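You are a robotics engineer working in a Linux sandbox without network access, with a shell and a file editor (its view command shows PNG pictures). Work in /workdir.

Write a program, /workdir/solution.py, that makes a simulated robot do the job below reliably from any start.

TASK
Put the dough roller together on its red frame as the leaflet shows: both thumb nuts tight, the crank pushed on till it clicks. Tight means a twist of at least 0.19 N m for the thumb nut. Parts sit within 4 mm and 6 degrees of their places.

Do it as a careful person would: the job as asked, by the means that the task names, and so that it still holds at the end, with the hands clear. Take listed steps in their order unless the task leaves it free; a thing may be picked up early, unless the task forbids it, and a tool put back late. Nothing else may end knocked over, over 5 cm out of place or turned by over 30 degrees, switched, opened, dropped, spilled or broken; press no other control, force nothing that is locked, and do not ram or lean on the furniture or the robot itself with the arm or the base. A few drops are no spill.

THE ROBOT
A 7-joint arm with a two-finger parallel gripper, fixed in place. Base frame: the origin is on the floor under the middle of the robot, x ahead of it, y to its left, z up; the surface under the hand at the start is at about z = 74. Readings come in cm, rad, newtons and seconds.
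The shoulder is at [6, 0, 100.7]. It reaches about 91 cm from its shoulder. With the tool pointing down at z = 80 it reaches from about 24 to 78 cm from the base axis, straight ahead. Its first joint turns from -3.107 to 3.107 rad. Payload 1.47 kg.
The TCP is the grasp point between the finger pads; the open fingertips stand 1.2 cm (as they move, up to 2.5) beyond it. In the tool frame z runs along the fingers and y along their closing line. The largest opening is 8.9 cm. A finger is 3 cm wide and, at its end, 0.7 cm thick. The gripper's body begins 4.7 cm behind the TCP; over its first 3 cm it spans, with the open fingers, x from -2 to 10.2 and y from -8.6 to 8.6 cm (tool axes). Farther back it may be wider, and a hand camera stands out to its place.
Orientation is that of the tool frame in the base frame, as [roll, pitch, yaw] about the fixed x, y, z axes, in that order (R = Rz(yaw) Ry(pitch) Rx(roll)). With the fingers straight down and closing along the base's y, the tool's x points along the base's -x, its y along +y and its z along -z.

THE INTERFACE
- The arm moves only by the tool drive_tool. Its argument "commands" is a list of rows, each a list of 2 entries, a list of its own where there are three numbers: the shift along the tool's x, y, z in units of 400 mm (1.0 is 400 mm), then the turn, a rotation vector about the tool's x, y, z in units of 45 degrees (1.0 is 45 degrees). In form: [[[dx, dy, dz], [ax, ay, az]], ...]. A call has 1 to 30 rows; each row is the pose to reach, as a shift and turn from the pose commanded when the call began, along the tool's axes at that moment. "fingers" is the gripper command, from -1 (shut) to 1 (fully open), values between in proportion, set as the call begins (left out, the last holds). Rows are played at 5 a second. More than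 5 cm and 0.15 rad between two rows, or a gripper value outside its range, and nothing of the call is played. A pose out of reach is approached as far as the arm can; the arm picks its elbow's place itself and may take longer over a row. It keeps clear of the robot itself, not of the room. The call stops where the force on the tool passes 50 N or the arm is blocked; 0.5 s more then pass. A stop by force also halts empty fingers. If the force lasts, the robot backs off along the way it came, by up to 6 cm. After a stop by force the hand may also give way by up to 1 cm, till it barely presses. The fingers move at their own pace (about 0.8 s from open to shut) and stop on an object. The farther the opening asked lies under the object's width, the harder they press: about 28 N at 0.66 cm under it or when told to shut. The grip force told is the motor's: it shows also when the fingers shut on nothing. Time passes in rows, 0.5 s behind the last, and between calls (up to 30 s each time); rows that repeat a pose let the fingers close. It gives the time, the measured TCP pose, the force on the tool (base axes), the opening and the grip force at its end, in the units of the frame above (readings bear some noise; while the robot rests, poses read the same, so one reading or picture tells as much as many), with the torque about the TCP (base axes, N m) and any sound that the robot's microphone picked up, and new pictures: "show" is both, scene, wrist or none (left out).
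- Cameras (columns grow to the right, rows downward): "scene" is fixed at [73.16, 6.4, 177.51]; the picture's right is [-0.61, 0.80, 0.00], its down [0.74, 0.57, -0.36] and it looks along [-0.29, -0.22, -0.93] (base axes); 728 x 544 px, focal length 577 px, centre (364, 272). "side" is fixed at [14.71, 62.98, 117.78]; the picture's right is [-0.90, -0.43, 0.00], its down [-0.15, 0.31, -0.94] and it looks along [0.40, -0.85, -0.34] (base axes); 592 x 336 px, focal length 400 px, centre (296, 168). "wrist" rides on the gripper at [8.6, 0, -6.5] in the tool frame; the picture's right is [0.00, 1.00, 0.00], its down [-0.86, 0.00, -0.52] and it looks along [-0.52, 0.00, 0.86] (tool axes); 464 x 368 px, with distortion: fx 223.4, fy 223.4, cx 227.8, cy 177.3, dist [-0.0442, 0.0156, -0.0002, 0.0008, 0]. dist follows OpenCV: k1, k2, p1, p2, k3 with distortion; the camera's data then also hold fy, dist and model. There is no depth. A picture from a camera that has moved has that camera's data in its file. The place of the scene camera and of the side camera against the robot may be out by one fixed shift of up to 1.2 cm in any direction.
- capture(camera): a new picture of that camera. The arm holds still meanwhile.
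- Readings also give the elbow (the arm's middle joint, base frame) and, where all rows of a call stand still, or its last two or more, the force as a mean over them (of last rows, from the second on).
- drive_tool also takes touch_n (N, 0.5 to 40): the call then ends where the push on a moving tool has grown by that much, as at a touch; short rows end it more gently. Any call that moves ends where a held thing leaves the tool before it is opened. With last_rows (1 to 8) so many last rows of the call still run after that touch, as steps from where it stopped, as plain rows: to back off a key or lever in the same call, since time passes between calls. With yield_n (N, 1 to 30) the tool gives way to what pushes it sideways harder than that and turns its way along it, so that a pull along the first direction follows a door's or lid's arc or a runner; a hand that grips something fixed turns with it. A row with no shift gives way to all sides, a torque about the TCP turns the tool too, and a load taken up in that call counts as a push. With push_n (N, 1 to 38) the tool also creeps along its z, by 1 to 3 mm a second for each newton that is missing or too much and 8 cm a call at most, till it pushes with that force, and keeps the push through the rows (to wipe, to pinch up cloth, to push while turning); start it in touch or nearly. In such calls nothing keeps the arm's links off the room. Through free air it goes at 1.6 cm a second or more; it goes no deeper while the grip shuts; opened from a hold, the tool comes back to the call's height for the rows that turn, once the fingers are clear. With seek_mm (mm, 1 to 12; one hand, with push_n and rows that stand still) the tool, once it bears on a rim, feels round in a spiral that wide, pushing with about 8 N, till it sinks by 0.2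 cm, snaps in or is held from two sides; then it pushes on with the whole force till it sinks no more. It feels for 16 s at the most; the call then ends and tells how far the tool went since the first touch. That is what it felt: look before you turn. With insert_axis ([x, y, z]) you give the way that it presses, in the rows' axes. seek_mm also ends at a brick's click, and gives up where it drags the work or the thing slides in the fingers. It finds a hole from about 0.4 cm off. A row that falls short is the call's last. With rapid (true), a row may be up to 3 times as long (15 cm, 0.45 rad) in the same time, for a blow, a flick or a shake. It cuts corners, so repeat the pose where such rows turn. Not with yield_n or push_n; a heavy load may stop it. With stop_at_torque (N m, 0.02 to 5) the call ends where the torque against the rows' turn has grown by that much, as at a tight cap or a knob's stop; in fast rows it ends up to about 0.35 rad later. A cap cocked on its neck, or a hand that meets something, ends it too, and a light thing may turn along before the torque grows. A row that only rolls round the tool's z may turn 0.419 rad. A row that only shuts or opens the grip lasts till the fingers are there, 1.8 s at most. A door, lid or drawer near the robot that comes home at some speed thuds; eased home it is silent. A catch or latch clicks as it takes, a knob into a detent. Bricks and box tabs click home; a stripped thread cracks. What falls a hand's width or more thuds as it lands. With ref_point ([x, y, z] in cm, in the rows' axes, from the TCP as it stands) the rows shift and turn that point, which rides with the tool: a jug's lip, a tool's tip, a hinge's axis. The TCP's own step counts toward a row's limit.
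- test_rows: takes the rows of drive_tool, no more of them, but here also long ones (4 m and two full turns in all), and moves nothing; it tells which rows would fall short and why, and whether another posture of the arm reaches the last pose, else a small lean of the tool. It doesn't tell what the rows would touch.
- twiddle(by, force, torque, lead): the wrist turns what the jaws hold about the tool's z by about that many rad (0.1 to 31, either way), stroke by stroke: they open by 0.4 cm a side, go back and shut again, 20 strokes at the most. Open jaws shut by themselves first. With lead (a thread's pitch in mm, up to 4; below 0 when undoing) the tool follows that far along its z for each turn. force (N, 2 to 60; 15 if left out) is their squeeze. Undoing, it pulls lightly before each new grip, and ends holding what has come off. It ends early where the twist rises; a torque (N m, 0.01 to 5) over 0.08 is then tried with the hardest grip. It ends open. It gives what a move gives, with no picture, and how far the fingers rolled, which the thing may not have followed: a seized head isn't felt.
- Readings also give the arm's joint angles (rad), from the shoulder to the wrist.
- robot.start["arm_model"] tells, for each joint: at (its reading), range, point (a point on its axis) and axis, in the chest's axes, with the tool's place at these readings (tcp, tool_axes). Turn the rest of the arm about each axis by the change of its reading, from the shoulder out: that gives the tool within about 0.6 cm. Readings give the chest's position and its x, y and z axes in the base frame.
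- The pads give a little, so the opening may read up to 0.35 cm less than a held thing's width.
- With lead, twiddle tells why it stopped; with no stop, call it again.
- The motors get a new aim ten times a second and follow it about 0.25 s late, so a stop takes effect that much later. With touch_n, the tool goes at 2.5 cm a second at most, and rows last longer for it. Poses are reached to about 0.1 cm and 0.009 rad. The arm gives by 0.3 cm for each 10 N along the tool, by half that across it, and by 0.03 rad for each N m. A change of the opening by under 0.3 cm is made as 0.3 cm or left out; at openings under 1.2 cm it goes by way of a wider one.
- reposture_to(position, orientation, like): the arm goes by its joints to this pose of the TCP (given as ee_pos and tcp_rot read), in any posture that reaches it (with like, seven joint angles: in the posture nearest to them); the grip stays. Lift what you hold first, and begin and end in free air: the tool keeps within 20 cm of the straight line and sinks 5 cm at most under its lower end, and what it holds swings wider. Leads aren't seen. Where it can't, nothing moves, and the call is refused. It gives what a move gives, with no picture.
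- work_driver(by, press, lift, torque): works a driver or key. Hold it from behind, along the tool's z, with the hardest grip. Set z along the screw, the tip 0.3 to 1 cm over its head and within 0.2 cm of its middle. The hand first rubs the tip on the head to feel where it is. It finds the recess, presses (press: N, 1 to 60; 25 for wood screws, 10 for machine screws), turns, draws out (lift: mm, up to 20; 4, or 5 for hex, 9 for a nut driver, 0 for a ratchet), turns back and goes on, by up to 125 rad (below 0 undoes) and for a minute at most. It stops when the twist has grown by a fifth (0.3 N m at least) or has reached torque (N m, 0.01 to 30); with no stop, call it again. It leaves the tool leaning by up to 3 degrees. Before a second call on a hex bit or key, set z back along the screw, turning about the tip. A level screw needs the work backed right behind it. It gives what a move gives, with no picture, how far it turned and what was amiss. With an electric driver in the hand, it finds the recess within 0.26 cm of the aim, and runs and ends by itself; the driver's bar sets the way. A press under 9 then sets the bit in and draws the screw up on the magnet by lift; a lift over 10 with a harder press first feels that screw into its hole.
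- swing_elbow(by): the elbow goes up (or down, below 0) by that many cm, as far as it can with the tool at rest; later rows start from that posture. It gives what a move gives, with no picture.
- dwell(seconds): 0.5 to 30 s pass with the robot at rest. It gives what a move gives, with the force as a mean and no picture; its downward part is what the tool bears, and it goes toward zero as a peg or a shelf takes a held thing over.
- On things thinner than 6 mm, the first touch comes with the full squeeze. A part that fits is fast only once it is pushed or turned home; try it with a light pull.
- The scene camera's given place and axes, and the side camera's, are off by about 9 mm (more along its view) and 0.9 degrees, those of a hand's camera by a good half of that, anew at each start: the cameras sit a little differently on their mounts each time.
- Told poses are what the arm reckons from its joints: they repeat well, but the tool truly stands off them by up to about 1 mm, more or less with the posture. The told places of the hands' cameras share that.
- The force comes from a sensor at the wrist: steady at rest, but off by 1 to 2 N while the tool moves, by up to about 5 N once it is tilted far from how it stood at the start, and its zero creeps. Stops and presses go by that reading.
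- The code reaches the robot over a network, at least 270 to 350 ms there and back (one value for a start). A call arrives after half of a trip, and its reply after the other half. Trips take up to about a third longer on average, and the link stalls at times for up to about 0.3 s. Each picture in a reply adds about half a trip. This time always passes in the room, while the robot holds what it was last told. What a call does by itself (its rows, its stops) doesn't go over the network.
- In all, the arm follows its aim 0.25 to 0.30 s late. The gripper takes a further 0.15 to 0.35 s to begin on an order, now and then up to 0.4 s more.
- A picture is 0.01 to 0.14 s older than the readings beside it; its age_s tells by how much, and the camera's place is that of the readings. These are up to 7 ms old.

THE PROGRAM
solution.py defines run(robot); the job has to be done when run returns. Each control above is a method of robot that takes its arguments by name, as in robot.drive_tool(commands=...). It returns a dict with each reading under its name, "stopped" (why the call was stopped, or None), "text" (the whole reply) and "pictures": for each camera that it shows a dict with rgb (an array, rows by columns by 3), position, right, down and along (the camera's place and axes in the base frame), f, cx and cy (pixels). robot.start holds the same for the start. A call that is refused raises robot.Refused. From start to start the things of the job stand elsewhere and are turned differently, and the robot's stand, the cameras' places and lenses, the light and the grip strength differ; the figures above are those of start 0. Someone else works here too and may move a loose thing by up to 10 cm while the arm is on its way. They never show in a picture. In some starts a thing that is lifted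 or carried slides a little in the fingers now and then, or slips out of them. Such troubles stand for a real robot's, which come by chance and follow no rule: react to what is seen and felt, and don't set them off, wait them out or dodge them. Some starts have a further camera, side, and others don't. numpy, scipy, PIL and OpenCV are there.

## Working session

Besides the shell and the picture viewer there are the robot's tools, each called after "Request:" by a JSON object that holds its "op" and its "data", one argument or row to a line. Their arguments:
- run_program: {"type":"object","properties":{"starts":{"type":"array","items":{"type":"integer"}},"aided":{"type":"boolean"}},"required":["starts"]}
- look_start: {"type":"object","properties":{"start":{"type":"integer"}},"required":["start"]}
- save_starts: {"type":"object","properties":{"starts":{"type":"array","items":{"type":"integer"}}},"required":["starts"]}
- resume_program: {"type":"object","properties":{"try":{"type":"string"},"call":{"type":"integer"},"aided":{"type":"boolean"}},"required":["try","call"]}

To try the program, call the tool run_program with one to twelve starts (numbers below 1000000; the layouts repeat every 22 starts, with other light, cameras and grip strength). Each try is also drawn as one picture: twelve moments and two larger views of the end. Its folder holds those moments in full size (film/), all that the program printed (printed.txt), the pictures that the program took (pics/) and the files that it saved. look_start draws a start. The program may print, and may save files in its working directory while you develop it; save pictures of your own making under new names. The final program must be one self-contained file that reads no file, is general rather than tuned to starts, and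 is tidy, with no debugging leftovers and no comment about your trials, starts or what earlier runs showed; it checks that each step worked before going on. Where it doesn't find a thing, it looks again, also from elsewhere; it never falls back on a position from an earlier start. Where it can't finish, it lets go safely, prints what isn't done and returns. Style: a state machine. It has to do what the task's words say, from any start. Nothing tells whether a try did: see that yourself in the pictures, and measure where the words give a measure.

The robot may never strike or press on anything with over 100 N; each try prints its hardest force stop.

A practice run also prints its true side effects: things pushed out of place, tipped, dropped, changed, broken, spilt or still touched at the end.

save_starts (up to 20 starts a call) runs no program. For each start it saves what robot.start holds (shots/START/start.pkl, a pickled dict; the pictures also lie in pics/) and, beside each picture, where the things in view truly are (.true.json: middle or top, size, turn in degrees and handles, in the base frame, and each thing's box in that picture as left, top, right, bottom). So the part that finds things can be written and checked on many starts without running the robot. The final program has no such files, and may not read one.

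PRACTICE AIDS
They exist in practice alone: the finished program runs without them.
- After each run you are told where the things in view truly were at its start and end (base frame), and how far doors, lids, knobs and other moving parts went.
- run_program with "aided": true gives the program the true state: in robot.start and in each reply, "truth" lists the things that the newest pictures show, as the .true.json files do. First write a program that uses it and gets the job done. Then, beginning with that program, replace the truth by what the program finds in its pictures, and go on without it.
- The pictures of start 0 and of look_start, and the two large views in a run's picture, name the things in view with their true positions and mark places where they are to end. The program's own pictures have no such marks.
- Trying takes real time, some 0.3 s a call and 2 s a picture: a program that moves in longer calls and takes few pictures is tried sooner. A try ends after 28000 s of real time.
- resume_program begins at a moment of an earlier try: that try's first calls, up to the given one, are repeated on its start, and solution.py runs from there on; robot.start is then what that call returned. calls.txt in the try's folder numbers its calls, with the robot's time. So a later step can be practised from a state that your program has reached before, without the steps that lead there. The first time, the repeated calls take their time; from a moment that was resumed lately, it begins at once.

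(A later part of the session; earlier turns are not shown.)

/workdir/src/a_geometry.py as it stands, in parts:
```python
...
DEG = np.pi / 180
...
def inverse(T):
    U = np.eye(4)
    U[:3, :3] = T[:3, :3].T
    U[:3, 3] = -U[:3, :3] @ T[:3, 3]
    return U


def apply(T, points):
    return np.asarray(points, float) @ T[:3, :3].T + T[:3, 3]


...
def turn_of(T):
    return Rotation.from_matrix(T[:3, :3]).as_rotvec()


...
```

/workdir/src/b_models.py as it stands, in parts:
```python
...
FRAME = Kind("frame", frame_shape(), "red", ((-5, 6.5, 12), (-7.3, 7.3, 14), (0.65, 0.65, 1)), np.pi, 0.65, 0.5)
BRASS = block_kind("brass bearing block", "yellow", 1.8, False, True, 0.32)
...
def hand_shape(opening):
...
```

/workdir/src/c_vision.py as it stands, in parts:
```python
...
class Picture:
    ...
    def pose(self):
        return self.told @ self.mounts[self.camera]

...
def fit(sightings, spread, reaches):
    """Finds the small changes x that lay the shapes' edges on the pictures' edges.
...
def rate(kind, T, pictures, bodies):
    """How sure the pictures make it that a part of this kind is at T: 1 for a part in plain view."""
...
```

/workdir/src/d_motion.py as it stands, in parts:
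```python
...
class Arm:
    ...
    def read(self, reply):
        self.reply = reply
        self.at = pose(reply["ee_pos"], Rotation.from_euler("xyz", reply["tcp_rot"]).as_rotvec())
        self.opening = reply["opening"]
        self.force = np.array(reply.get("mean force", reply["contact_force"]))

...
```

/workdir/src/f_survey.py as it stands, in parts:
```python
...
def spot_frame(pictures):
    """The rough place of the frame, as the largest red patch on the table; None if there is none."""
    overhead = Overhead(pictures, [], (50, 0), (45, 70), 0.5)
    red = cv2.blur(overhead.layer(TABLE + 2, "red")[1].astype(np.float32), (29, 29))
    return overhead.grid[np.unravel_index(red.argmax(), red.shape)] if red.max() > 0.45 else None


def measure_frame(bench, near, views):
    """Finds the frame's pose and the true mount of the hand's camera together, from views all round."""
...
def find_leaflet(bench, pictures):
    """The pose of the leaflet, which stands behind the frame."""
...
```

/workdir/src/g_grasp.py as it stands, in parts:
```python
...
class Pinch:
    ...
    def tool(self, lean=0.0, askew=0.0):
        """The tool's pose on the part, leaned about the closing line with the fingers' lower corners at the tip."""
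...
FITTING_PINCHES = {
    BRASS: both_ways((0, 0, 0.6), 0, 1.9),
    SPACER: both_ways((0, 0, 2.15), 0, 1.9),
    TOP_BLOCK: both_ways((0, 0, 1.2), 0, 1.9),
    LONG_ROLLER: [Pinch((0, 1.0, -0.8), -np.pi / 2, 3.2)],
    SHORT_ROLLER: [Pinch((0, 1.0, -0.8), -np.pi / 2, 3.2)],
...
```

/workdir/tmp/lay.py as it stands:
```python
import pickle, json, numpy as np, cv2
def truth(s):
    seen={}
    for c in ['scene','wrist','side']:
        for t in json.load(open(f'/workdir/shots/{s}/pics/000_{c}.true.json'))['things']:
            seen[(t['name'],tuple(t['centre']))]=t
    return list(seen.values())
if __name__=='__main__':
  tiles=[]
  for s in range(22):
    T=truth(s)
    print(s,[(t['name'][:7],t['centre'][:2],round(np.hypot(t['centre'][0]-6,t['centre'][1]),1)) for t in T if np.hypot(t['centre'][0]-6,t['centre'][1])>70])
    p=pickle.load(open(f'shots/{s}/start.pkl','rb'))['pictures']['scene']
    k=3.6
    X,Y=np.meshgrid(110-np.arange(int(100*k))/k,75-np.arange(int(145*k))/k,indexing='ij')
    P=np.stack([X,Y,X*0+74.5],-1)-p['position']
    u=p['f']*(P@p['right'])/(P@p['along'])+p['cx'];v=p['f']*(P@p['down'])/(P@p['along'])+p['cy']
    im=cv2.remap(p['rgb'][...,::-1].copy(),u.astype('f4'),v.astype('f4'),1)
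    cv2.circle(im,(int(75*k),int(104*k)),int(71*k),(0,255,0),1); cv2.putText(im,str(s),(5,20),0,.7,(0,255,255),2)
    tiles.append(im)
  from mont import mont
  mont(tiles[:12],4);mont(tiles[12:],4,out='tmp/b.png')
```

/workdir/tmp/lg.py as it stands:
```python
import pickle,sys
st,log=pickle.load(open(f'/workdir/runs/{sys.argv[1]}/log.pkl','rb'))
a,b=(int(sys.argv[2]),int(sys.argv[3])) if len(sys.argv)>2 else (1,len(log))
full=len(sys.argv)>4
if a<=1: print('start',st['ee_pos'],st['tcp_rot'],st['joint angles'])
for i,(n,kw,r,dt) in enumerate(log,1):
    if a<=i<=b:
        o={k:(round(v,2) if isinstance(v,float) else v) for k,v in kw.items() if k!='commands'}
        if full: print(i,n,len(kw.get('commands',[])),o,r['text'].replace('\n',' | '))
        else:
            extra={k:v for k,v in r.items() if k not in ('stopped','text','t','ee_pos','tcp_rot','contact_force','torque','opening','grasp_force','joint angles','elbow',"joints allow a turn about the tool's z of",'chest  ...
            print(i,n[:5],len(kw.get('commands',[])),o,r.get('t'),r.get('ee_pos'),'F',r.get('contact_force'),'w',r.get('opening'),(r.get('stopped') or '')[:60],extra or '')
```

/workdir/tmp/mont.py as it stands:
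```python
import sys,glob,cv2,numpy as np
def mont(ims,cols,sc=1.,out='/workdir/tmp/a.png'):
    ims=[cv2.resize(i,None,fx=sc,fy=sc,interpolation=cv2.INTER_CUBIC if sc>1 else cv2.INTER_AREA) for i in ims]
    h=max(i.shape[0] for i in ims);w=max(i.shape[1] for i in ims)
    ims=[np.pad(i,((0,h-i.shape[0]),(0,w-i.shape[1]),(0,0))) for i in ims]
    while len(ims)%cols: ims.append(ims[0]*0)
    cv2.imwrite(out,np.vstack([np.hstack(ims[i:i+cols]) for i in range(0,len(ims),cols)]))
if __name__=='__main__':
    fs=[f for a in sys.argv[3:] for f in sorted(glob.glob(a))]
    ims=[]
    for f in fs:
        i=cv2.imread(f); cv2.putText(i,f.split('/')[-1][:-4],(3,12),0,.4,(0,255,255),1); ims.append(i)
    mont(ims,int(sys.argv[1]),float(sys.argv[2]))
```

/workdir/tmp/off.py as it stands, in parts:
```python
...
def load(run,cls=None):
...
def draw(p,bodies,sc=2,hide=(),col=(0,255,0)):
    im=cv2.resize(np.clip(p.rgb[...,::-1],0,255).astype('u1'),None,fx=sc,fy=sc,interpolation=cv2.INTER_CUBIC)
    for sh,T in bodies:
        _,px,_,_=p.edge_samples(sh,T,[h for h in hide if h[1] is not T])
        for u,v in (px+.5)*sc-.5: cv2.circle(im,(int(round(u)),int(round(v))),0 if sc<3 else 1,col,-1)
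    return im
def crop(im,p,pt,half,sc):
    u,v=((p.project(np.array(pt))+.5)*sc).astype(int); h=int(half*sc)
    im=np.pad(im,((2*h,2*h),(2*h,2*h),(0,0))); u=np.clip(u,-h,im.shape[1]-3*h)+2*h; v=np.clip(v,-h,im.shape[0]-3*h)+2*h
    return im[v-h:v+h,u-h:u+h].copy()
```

Request:
{"op": "run_program", "data": {
  "starts": [0,1,16,21]
}}

```text
start 0: the program crashed; ended at 123 s after 39 calls; force stops 0; side effects: roller low0 is still touched; picture: runs/011_start0/film.png
truly, at the start (base frame, cm): brass bearing block middle [58.5, -53.7, 74.9], turned 139.0 degrees; brass bearing block middle [50.3, -48.3, 74.9], turned -135.0 degrees; spacer block middle [39.3, -2.8, 75.7], turned 152.0 degrees; spacer block middle [48.3, -26.1, 75.7], turned -47.0 degrees; top block middle [55.1, -35.1, 75.2], turned 163.0 degrees; top block middle [42.8, -18.9, 75.2], turned -168.0 degrees; long-axled roller middle [43.5, 12.4, 76.4], turned 6.0 degrees; short-axled roller middle [50.4, 14.1, 76.4], turned 6.0 degrees; feed board middle [71.0, -1.7, 74.5], turned 173.0 degrees; feed board middle [71.3, -22.3, 74.5], turned -162.0 degrees; top plate middle [62.4, 16.0, 74.5], turned 69.0 degrees; crank middle [72.5, -31.0, 74.9], turned 9.0 degrees; thumb nut middle [65.3, -40.2, 74.7], turned 36.0 degrees; thumb nut middle [48.1, -34.3, 74.7], turned -180.0 degrees
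truly, at the end (base frame, cm): brass bearing block middle [55.9, -6.6, 87.8], turned -90.0 degrees; brass bearing block middle [55.8, -20.1, 80.1], turned -90.0 degrees; spacer block middle [39.3, -2.8, 75.7], turned 152.0 degrees; spacer block middle [48.3, -26.1, 75.7], turned -47.0 degrees; top block middle [55.1, -35.1, 75.2], turned 163.0 degrees; top block middle [42.8, -18.9, 75.2], turned -168.0 degrees; long-axled roller middle [43.5, 12.4, 76.4], turned 6.0 degrees; short-axled roller middle [50.4, 14.1, 76.4], turned 6.0 degrees; feed board middle [71.0, -1.7, 74.5], turned 173.0 degrees; feed board middle [71.3, -22.3, 74.5], turned -162.0 degrees; top plate middle [62.4, 16.0, 74.5], turned 69.0 degrees; crank middle [72.5, -31.0, 74.9], turned 9.0 degrees; thumb nut middle [65.3, -40.2, 74.7], turned 36.0 degrees; thumb nut middle [48.1, -34.3, 74.7], turned -180.0 degrees; roller rest middle [47.1, 13.3, 75.0], turned -84.0 degrees; leaflet middle [88.7, -14.9, 87.3], turned -89.0 degrees
brass bearing block # 6 t 24.7 True [-48.  66.  77. 184.   0.   0.] 3.4
  hold [-0.06 -0.07 -0.  ] [ 0.  -0.   0.3] sure 1.68 w 1.93
  hold [ 0.18 -0.07  0.18] [ 0.   0.3 -0.2] sure 1.54 w 1.88
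  frame [-0.01  0.07] -0.03
  lowered [0.02 0.04 1.74] want 1.76 F [-0.3 -0.1 -0.3]
  seated [-0.   -0.06  0.08] [-0.1  0.1 -0.2] sure 0.00
brass bearing block # 19 t 78.4 False [-46.  75.  77. 186.   8.   1.] 4.5
  hold [-0.05 -0.09 -0.01] [-0.1 -0.   0.5] sure 1.62 w 3.2
  hold [ 0.08  0.02 -0.06] [0. 0. 0.] sure 1.69 w 3.2
brass bearing block # 29 t 100.0 True [-45.  69.  77.  95.   0.   0.] 3.4
  hold [-0.07  0.07  0.  ] [0.  0.  0.3] sure 1.77 w 1.93
  hold [ 0.05  0.04 -0.03] [-0.   0.3  0.1] sure 0.65 w 1.93
  frame [0.02 0.03] 0.06
  lowered [0.05 0.08 7.74] want 1.95 F [-0.1  0.1  0.5]
real 230 in calls 177
Traceback (most recent call last):
  File "solution.py", line 1354, in run
    step.method(b,step); break
    ~~~~~~~~~~~^^^^^^^^
  File "solution.py", line 1284, in slide_in_block
    raise Setback("the block does not go into its fork")
<run_path>.Setback: the block does not go into its fork

start 1: the program crashed; ended at 73 s after 16 calls; force stops 0; side effects: roller low1 is still touched; picture: runs/011_start1/film.png
truly, at the start (base frame, cm): brass bearing block middle [56.9, -2.7, 74.9], turned 49.0 degrees; brass bearing block middle [40.4, -20.4, 74.9], turned -15.0 degrees; spacer block middle [74.3, -34.4, 75.7], turned 46.0 degrees; spacer block middle [51.3, -40.4, 75.7], turned 141.0 degrees; top block middle [56.2, -52.2, 75.2], turned 54.0 degrees; top block middle [43.0, -39.7, 75.2], turned 170.0 degrees; long-axled roller middle [42.0, 2.5, 76.4], turned -15.0 degrees; short-axled roller middle [49.1, 1.7, 76.4], turned -15.0 degrees; feed board middle [68.3, -7.4, 74.5], turned -47.0 degrees; feed board middle [66.7, -52.6, 74.5], turned 124.0 degrees; top plate middle [64.1, 12.1, 74.5], turned 109.0 degrees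; crank middle [59.9, -41.5, 74.9], turned -5.0 degrees; thumb nut middle [70.1, -22.3, 74.7], turned -27.0 degrees; thumb nut middle [75.2, -43.5, 74.7], turned -170.0 degrees
truly, at the end (base frame, cm): brass bearing block middle [56.9, -2.7, 74.9], turned 49.0 degrees; brass bearing block middle [55.8, -25.3, 87.8], turned 90.0 degrees; spacer block middle [74.3, -34.4, 75.7], turned 46.0 degrees; spacer block middle [51.3, -40.4, 75.7], turned 141.0 degrees; top block middle [56.2, -52.2, 75.2], turned 54.0 degrees; top block middle [43.0, -39.7, 75.2], turned 170.0 degrees; long-axled roller middle [42.0, 2.5, 76.4], turned -15.0 degrees; short-axled roller middle [49.1, 1.7, 76.4], turned -15.0 degrees; feed board middle [68.3, -7.4, 74.5], turned -47.0 degrees; feed board middle [66.7, -52.6, 74.5], turned 124.0 degrees; top plate middle [64.1, 12.1, 74.5], turned 109.0 degrees; crank middle [59.9, -41.5, 74.9], turned -5.0 degrees; thumb nut middle [70.1, -22.3, 74.7], turned -27.0 degrees; thumb nut middle [75.2, -43.5, 74.7], turned -170.0 degrees; roller rest middle [45.7, 2.1, 75.0], turned -104.0 degrees; leaflet middle [88.8, -18.8, 87.3], turned -91.0 degrees
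brass bearing block # 6 t 25.3 True [-31.  40.  77. 105.   0.   0.] 3.4
  hold [-0.07 -0.05  0.  ] [0.  0.  0.2] sure 1.75 w 1.92
  hold [-0.08  0.   -0.05] [ 0.   0.2 -0. ] sure 0.54 w 1.92
  frame [0.03 0.02] -0.08
  lowered [ 0.05 -0.    7.79] want 2.01 F [-0.3 -0.1  0.3]
real 143 in calls 91
Traceback (most recent call last):
  File "solution.py", line 1354, in run
    step.method(b,step); break
    ~~~~~~~~~~~^^^^^^^^
  File "solution.py", line 1284, in slide_in_block
    raise Setback("the block does not go into its fork")
<run_path>.Setback: the block does not go into its fork

start 16: the program crashed; ended at 79 s after 20 calls; force stops 0; side effects: none; picture: runs/011_start16/film.png
truly, at the start (base frame, cm): brass bearing block middle [34.9, 35.6, 74.9], turned 61.0 degrees; brass bearing block middle [67.0, 3.4, 74.9], turned 91.0 degrees; spacer block middle [67.1, 42.6, 75.7], turned 65.0 degrees; spacer block middle [48.9, 26.6, 75.7], turned -5.0 degrees; top block middle [60.1, 21.0, 75.2], turned 4.0 degrees; top block middle [63.6, 51.2, 75.2], turned 78.0 degrees; long-axled roller middle [25.4, 54.3, 76.4], turned 19.0 degrees; short-axled roller middle [31.7, 57.5, 76.4], turned 19.0 degrees; feed board middle [51.6, 54.5, 74.5], turned -158.0 degrees; feed board middle [76.7, 13.0, 74.5], turned -155.0 degrees; top plate middle [40.3, 63.3, 74.5], turned -49.0 degrees; crank middle [73.0, 37.1, 74.9], turned 32.0 degrees; thumb nut middle [62.8, 26.0, 74.7], turned -78.0 degrees; thumb nut middle [86.7, 26.8, 74.7], turned 58.0 degrees
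truly, at the end (base frame, cm): brass bearing block middle [57.2, 35.9, 80.1], turned 135.0 degrees; brass bearing block middle [67.0, 3.4, 74.9], turned 91.0 degrees; spacer block middle [67.1, 42.6, 75.7], turned 65.0 degrees; spacer block middle [48.9, 26.6, 75.7], turned -5.0 degrees; top block middle [60.1, 21.0, 75.2], turned 4.0 degrees; top block middle [63.6, 51.2, 75.2], turned 78.0 degrees; long-axled roller middle [25.4, 54.3, 76.4], turned 19.0 degrees; short-axled roller middle [31.7, 57.5, 76.4], turned 19.0 degrees; feed board middle [51.6, 54.5, 74.5], turned -158.0 degrees; feed board middle [76.7, 13.0, 74.5], turned -155.0 degrees; top plate middle [40.3, 63.3, 74.5], turned -49.0 degrees; crank middle [73.0, 37.1, 74.9], turned 32.0 degrees; thumb nut middle [62.8, 26.0, 74.7], turned -78.0 degrees; thumb nut middle [86.7, 26.8, 74.7], turned 58.0 degrees; leaflet middle [76.9, 60.9, 87.3], turned -45.0 degrees; roller rest middle [28.6, 56.0, 75.0], turned -71.0 degrees
brass bearing block # 7 t 25.9 True [51. 46. 77. 99.  0.  0.] 3.4
  hold [-0.04 -0.01  0.  ] [-0.  -0.  -0.1] sure 1.38 w 1.88
  hold [ 0.14 -0.08  0.01] [ 0.   0.  -0.2] sure 1.53 w 1.88
  frame [-0.03 -0.02] -0.03
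  lowered [ 0.01 -0.04  1.92] want 1.95 F [ 1.4 -0.3 -0.7]
  seated [-0.06  0.07  0.07] [-0.5 -0.1  0.3] sure 0.00
real 153 in calls 102
Traceback (most recent call last):
  File "solution.py", line 1346, in run
    part=min(cands,key=lambda p:arm.polar(p.pose)[1])
ValueError: min() iterable argument is empty

start 21: the program crashed; ended at 92 s after 26 calls; force stops 0; side effects: none; picture: runs/011_start21/film.png
truly, at the start (base frame, cm): brass bearing block middle [74.7, -7.0, 74.9], turned -149.0 degrees; brass bearing block middle [62.5, -34.2, 74.9], turned 98.0 degrees; spacer block middle [55.9, -31.6, 75.7], turned 153.0 degrees; spacer block middle [60.4, -23.8, 75.7], turned -71.0 degrees; top block middle [82.5, -31.6, 75.2], turned 91.0 degrees; top block middle [50.1, -15.7, 75.2], turned 108.0 degrees; long-axled roller middle [60.3, 15.6, 76.4], turned 5.0 degrees; short-axled roller middle [67.2, 17.2, 76.4], turned 5.0 degrees; feed board middle [72.5, 3.0, 74.5], turned -4.0 degrees; feed board middle [82.4, -7.5, 74.5], turned -106.0 degrees; top plate middle [43.3, 8.6, 74.5], turned 92.0 degrees; crank middle [73.5, -26.5, 74.9], turned 11.0 degrees; thumb nut middle [48.2, -4.2, 74.7], turned -151.0 degrees; thumb nut middle [66.7, -23.5, 74.7], turned 23.0 degrees
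truly, at the end (base frame, cm): brass bearing block middle [78.5, -5.2, 74.9], turned 9.0 degrees; brass bearing block middle [65.8, -15.0, 80.1], turned 90.0 degrees; spacer block middle [55.9, -31.6, 75.7], turned 153.0 degrees; spacer block middle [60.4, -23.8, 75.7], turned -71.0 degrees; top block middle [82.5, -31.6, 75.2], turned 91.0 degrees; top block middle [50.1, -15.7, 75.2], turned 108.0 degrees; long-axled roller middle [60.3, 15.6, 76.4], turned 5.0 degrees; short-axled roller middle [67.2, 17.2, 76.4], turned 5.0 degrees; feed board middle [72.5, 3.0, 74.5], turned -4.0 degrees; feed board middle [82.4, -7.5, 74.5], turned -106.0 degrees; top plate middle [43.3, 8.6, 74.5], turned 92.0 degrees; crank middle [73.5, -26.5, 74.9], turned 11.0 degrees; thumb nut middle [48.2, -4.2, 74.7], turned -151.0 degrees; thumb nut middle [66.7, -23.5, 74.7], turned 23.0 degrees; leaflet middle [98.2, -8.5, 87.3], turned -90.0 degrees; roller rest middle [63.9, 16.4, 75.0], turned -85.0 degrees
  found top plate [43.8  8.5] 2 0.69
brass bearing block # 7 t 26.1 True [-31.  66.  77. 219.   0.   0.] 3.4
  hold [-0.07  0.04  0.  ] [-0.  -0.   0.2] sure 1.74 w 1.88
  hold [ 0.03 -0.02 -0.05] [-0.   0.1 -0. ] sure 1.70 w 1.88
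  frame [-0.04  0.  ] 0.06
  lowered [-0.03  0.02  2.01] want 2.01 F [ 0.3  0.2 -0.2]
  seated [-0.03  0.07  0.1 ] [-0.1 -0.3 -0.8] sure 0.74
brass bearing block # 20 t 78.1 False [ -6.  70.  77. 217.  -3.  -2.] 4.5
  hold [-0.05  0.05  0.  ] [-0. -0. -0.] sure 1.83 w 3.21
real 167 in calls 114
Traceback (most recent call last):
  File "solution.py", line 1352, in run
    if not g.for_fitting: put_down(b); continue
                          ~~~~~~~~^^^
  File "solution.py", line 1206, in put_down
    measure_hold(bench, bench.look(raised(spot, 3) @ inverse(bench.in_hand)))
                        ~~~~~~~~~~^^^^^^^^^^^^^^^^^^^^^^^^^^^^^^^^^^^^^^^^^^
  File "solution.py", line 902, in look
    self.travel(self.arm.pulled_in(goal), opening, "wrist")
    ~~~~~~~~~~~^^^^^^^^^^^^^^^^^^^^^^^^^^^^^^^^^^^^^^^^^^^^
  File "solution.py", line 894, in travel
    raise Setback("the arm was held up on its way")
<run_path>.Setback: the arm was held up on its way
```

```bash
cd /workdir; python3 tmp/lg.py 011_start21 20 30 | cut -c1-330; python3 tmp/lg.py 011_start21 25 26 full;  python3 - <<'E'
import sys,cv2; sys.path.insert(0,'tmp')
from mont import mont
fs=['0/dbg000','0/dbg001','0/dbg002','0/dbg006','1/dbg000','1/dbg001','21/dbg001','21/dbg002']
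mont([cv2.imread(f'runs/011_start{f}.jpg')[300:736,230:690] for f in fs],4)
E
```

```text
20 drive 2 {} 78.1 [65.96, -15.15, 92.44] F [0.3, 0.1, -0.1] w 2.56  
21 drive 10 {'show': 'wrist', 'fingers': 0.01} 81.9 [75.16, -6.85, 83.43] F [0.2, 0.1, 0.6] w 4.48  
22 drive 2 {} 83.5 [75.09, -6.86, 80.89] F [0.4, 0.5, 0.8] w 4.48  
23 drive 7 {'touch_n': 4} 85.7 [75.13, -6.87, 77.46] F [0.3, 0.3, 0.9] w 4.48  
24 drive 5 {'show': 'wrist', 'fingers': -1.0} 88.1 [75.1, -6.86, 77.41] F [0.4, 0.3, 0.7] w 3.21  
25 drive 2 {} 89.5 [75.1, -6.97, 81.48] F [0.2, 0.1, 0.2] w 3.16  
26 drive 13 {'show': 'wrist'} 91.4 [75.07, -6.94, 82.17] F [0.5, 0.3, 0.2] w 0.0 stopped in row 1: the held thing left the tool; the commande 
25 drive_tool 2 {} t: 89.5 | ee_pos: [75.1, -6.97, 81.48] | tcp_rot: [-3.131, 0.072, 0.529] | contact_force: [0.2, 0.1, 0.2] | torque: [-0.02, 0.03, 0.0] | opening: 3.16 | grasp_force: 0.5 | joint angles: [0.026, 1.112, -0.286, 0.775, 0.227, 1.342, -0.698] | elbow: [34.5, -0.7, 109.19] | joints allow a turn about the tool's z of: [3.84, -2.443] | chest position: [0.0, -0.0, 100.69] | chest axes: [[1.0, 0.0, 0.0], [0.0, 1.0, 0.0], [0.0, 0.0, 1.0]]
26 drive_tool 13 {'show': 'wrist'} t: 91.4 | ee_pos: [75.07, -6.94, 82.17] | tcp_rot: [-3.129, 0.073, 0.529] | contact_force: [0.5, 0.3, 0.2] | torque: [-0.05, 0.07, 0.0] | opening: 0.0 | grasp_force: 22.5 | joint angles: [0.024, 1.107, -0.284, 0.763, 0.225, 1.361, -0.698] | elbow: [34.5, -0.82, 109.3] | joints allow a turn about the tool's z of: [3.84, -2.443] | chest position: [0.0, -0.0, 100.69] | chest axes: [[1.0, 0.0, 0.0], [0.0, 1.0, 0.0], [0.0, 0.0, 1.0]] | stopped in row 1: the held thing left the tool; the commanded pose is now the measured one
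```

View /workdir/tmp/a.png

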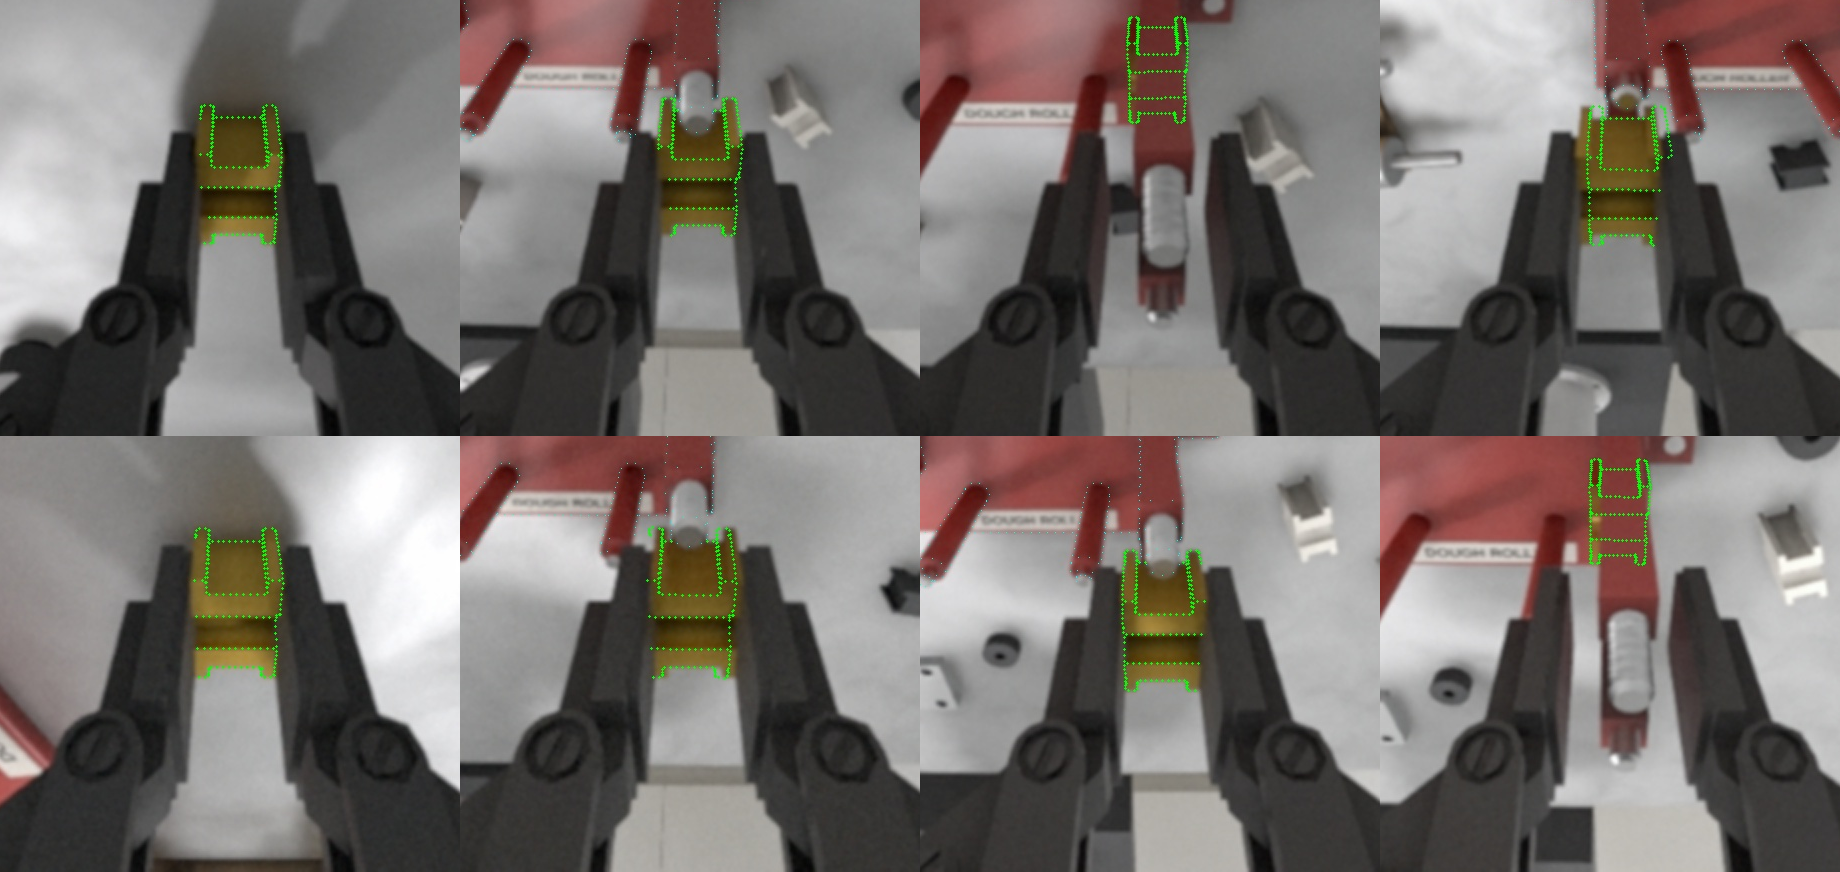

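```bash
cd /workdir; cat >> tmp/off.py <<'E'
DEBUG=[]
def prep(run,cls=None):
    b,pics,log=load(run,cls)
    W=[p for p in pics if p.camera=='wrist'][1:]
    c=spot_frame(pics[:2]); measure_frame(b,c,W[:4]); b.leaflet=find_leaflet(b,W[:4])
    return b,{p.call:p for p in W},log
E
cat > tmp/t5.py <<'E'
exec(open('/workdir/tmp/off.py').read())
ims=[]
for run in ('011_start0','011_start1','011_start16','011_start21'):
    b,P,log=prep(run)
    print(run,b.arm.mounts['wrist'][:3,3],turn_of(b.arm.mounts['wrist']))
    for c,p in P.items():
        r=log[c-1][2]
        if abs(r['opening']-1.9)>.15: continue
        H=inverse(FITTING_PINCHES[BRASS][0].tool()); pads=pose((0,0,1.9))
        p.own_parts=[(hand_shape(2.1).fingers,p.tool)]
        place=lambda x:p.tool@pads@pose(x[:3],x[3:])@inverse(pads)@H
        best=max((fit([(p,BRASS.shape,lambda x:place(x+d),[(FRAME.shape,b.frame)])],(.3,.2,.3,.05,.05,.05),(4,3,2,2,2))+d for d in np.array([(i,j,0,0,0,0) for i in (-.15,0,.15) for j in (-.15,0,.15)])),key=lambda x:rate(BRASS,place(x),[p],[(FRAME.shape,b.frame)]))
        print(' ',c,best[:3],best[3:]/DEG,round(rate(BRASS,place(best),[p],[(FRAME.shape,b.frame)]),2),r['grasp_force'],round(p.tool[2,3],1))
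        ims.append(crop(draw(p,[(BRASS.shape,place(best))],4,[(FRAME.shape,b.frame)]),p,place(best)[:3,3]+Z*1.2,50,4))
p=P[24]; ims.append(crop(draw(p,[],4),p,apply(p.tool,(0,0,2)),50,4))
p=P[26]; ims.append(cv2.resize(draw(p,[],1),(400,400)))
mont(ims,4)
E
python3 tmp/t5.py
```

```text
011_start0 [-0.22  -0.372  0.279] [-0.007 -0.008 -0.004]
  10 [ 0.116 -0.088 -0.114] [-0.002  0.865  0.041] 1.77 27.6 77.1
  13 [ 0.144 -0.18   0.201] [0.207 0.295 0.167] 1.77 28.2 90.7
  33 [ 0.125  0.079 -0.1  ] [-0.155  1.056 -0.207] 1.85 28.0 77.1
  36 [ 0.112 -0.138 -0.073] [0.219 0.873 0.055] 1.61 28.0 90.7
011_start1 [-0.179  0.246  1.228] [-0.011 -0.003 -0.001]
  10 [ 0.013 -0.055 -0.103] [0.153 0.322 0.329] 1.84 27.9 77.1
  13 [-0.123  0.101 -0.108] [0.177 0.443 0.205] 1.61 28.5 90.7
011_start16 [ 0.194 -0.142 -0.413] [0.008 0.007 0.002]
  11 [ 0.052 -0.01  -0.11 ] [-0.396 -0.034 -0.08 ] 1.46 28.1 77.1
  14 [ 0.136 -0.109 -0.034] [-0.22   0.199  0.003] 1.72 28.0 90.7
011_start21 [-0.376 -0.254  0.435] [0.003 0.    0.003]
  11 [ 0.064  0.032 -0.096] [0.41  0.262 0.269] 1.8 27.6 77.1
  14 [ 0.002  0.005 -0.066] [-0.033  0.116  0.164] 1.72 28.3 90.7
```

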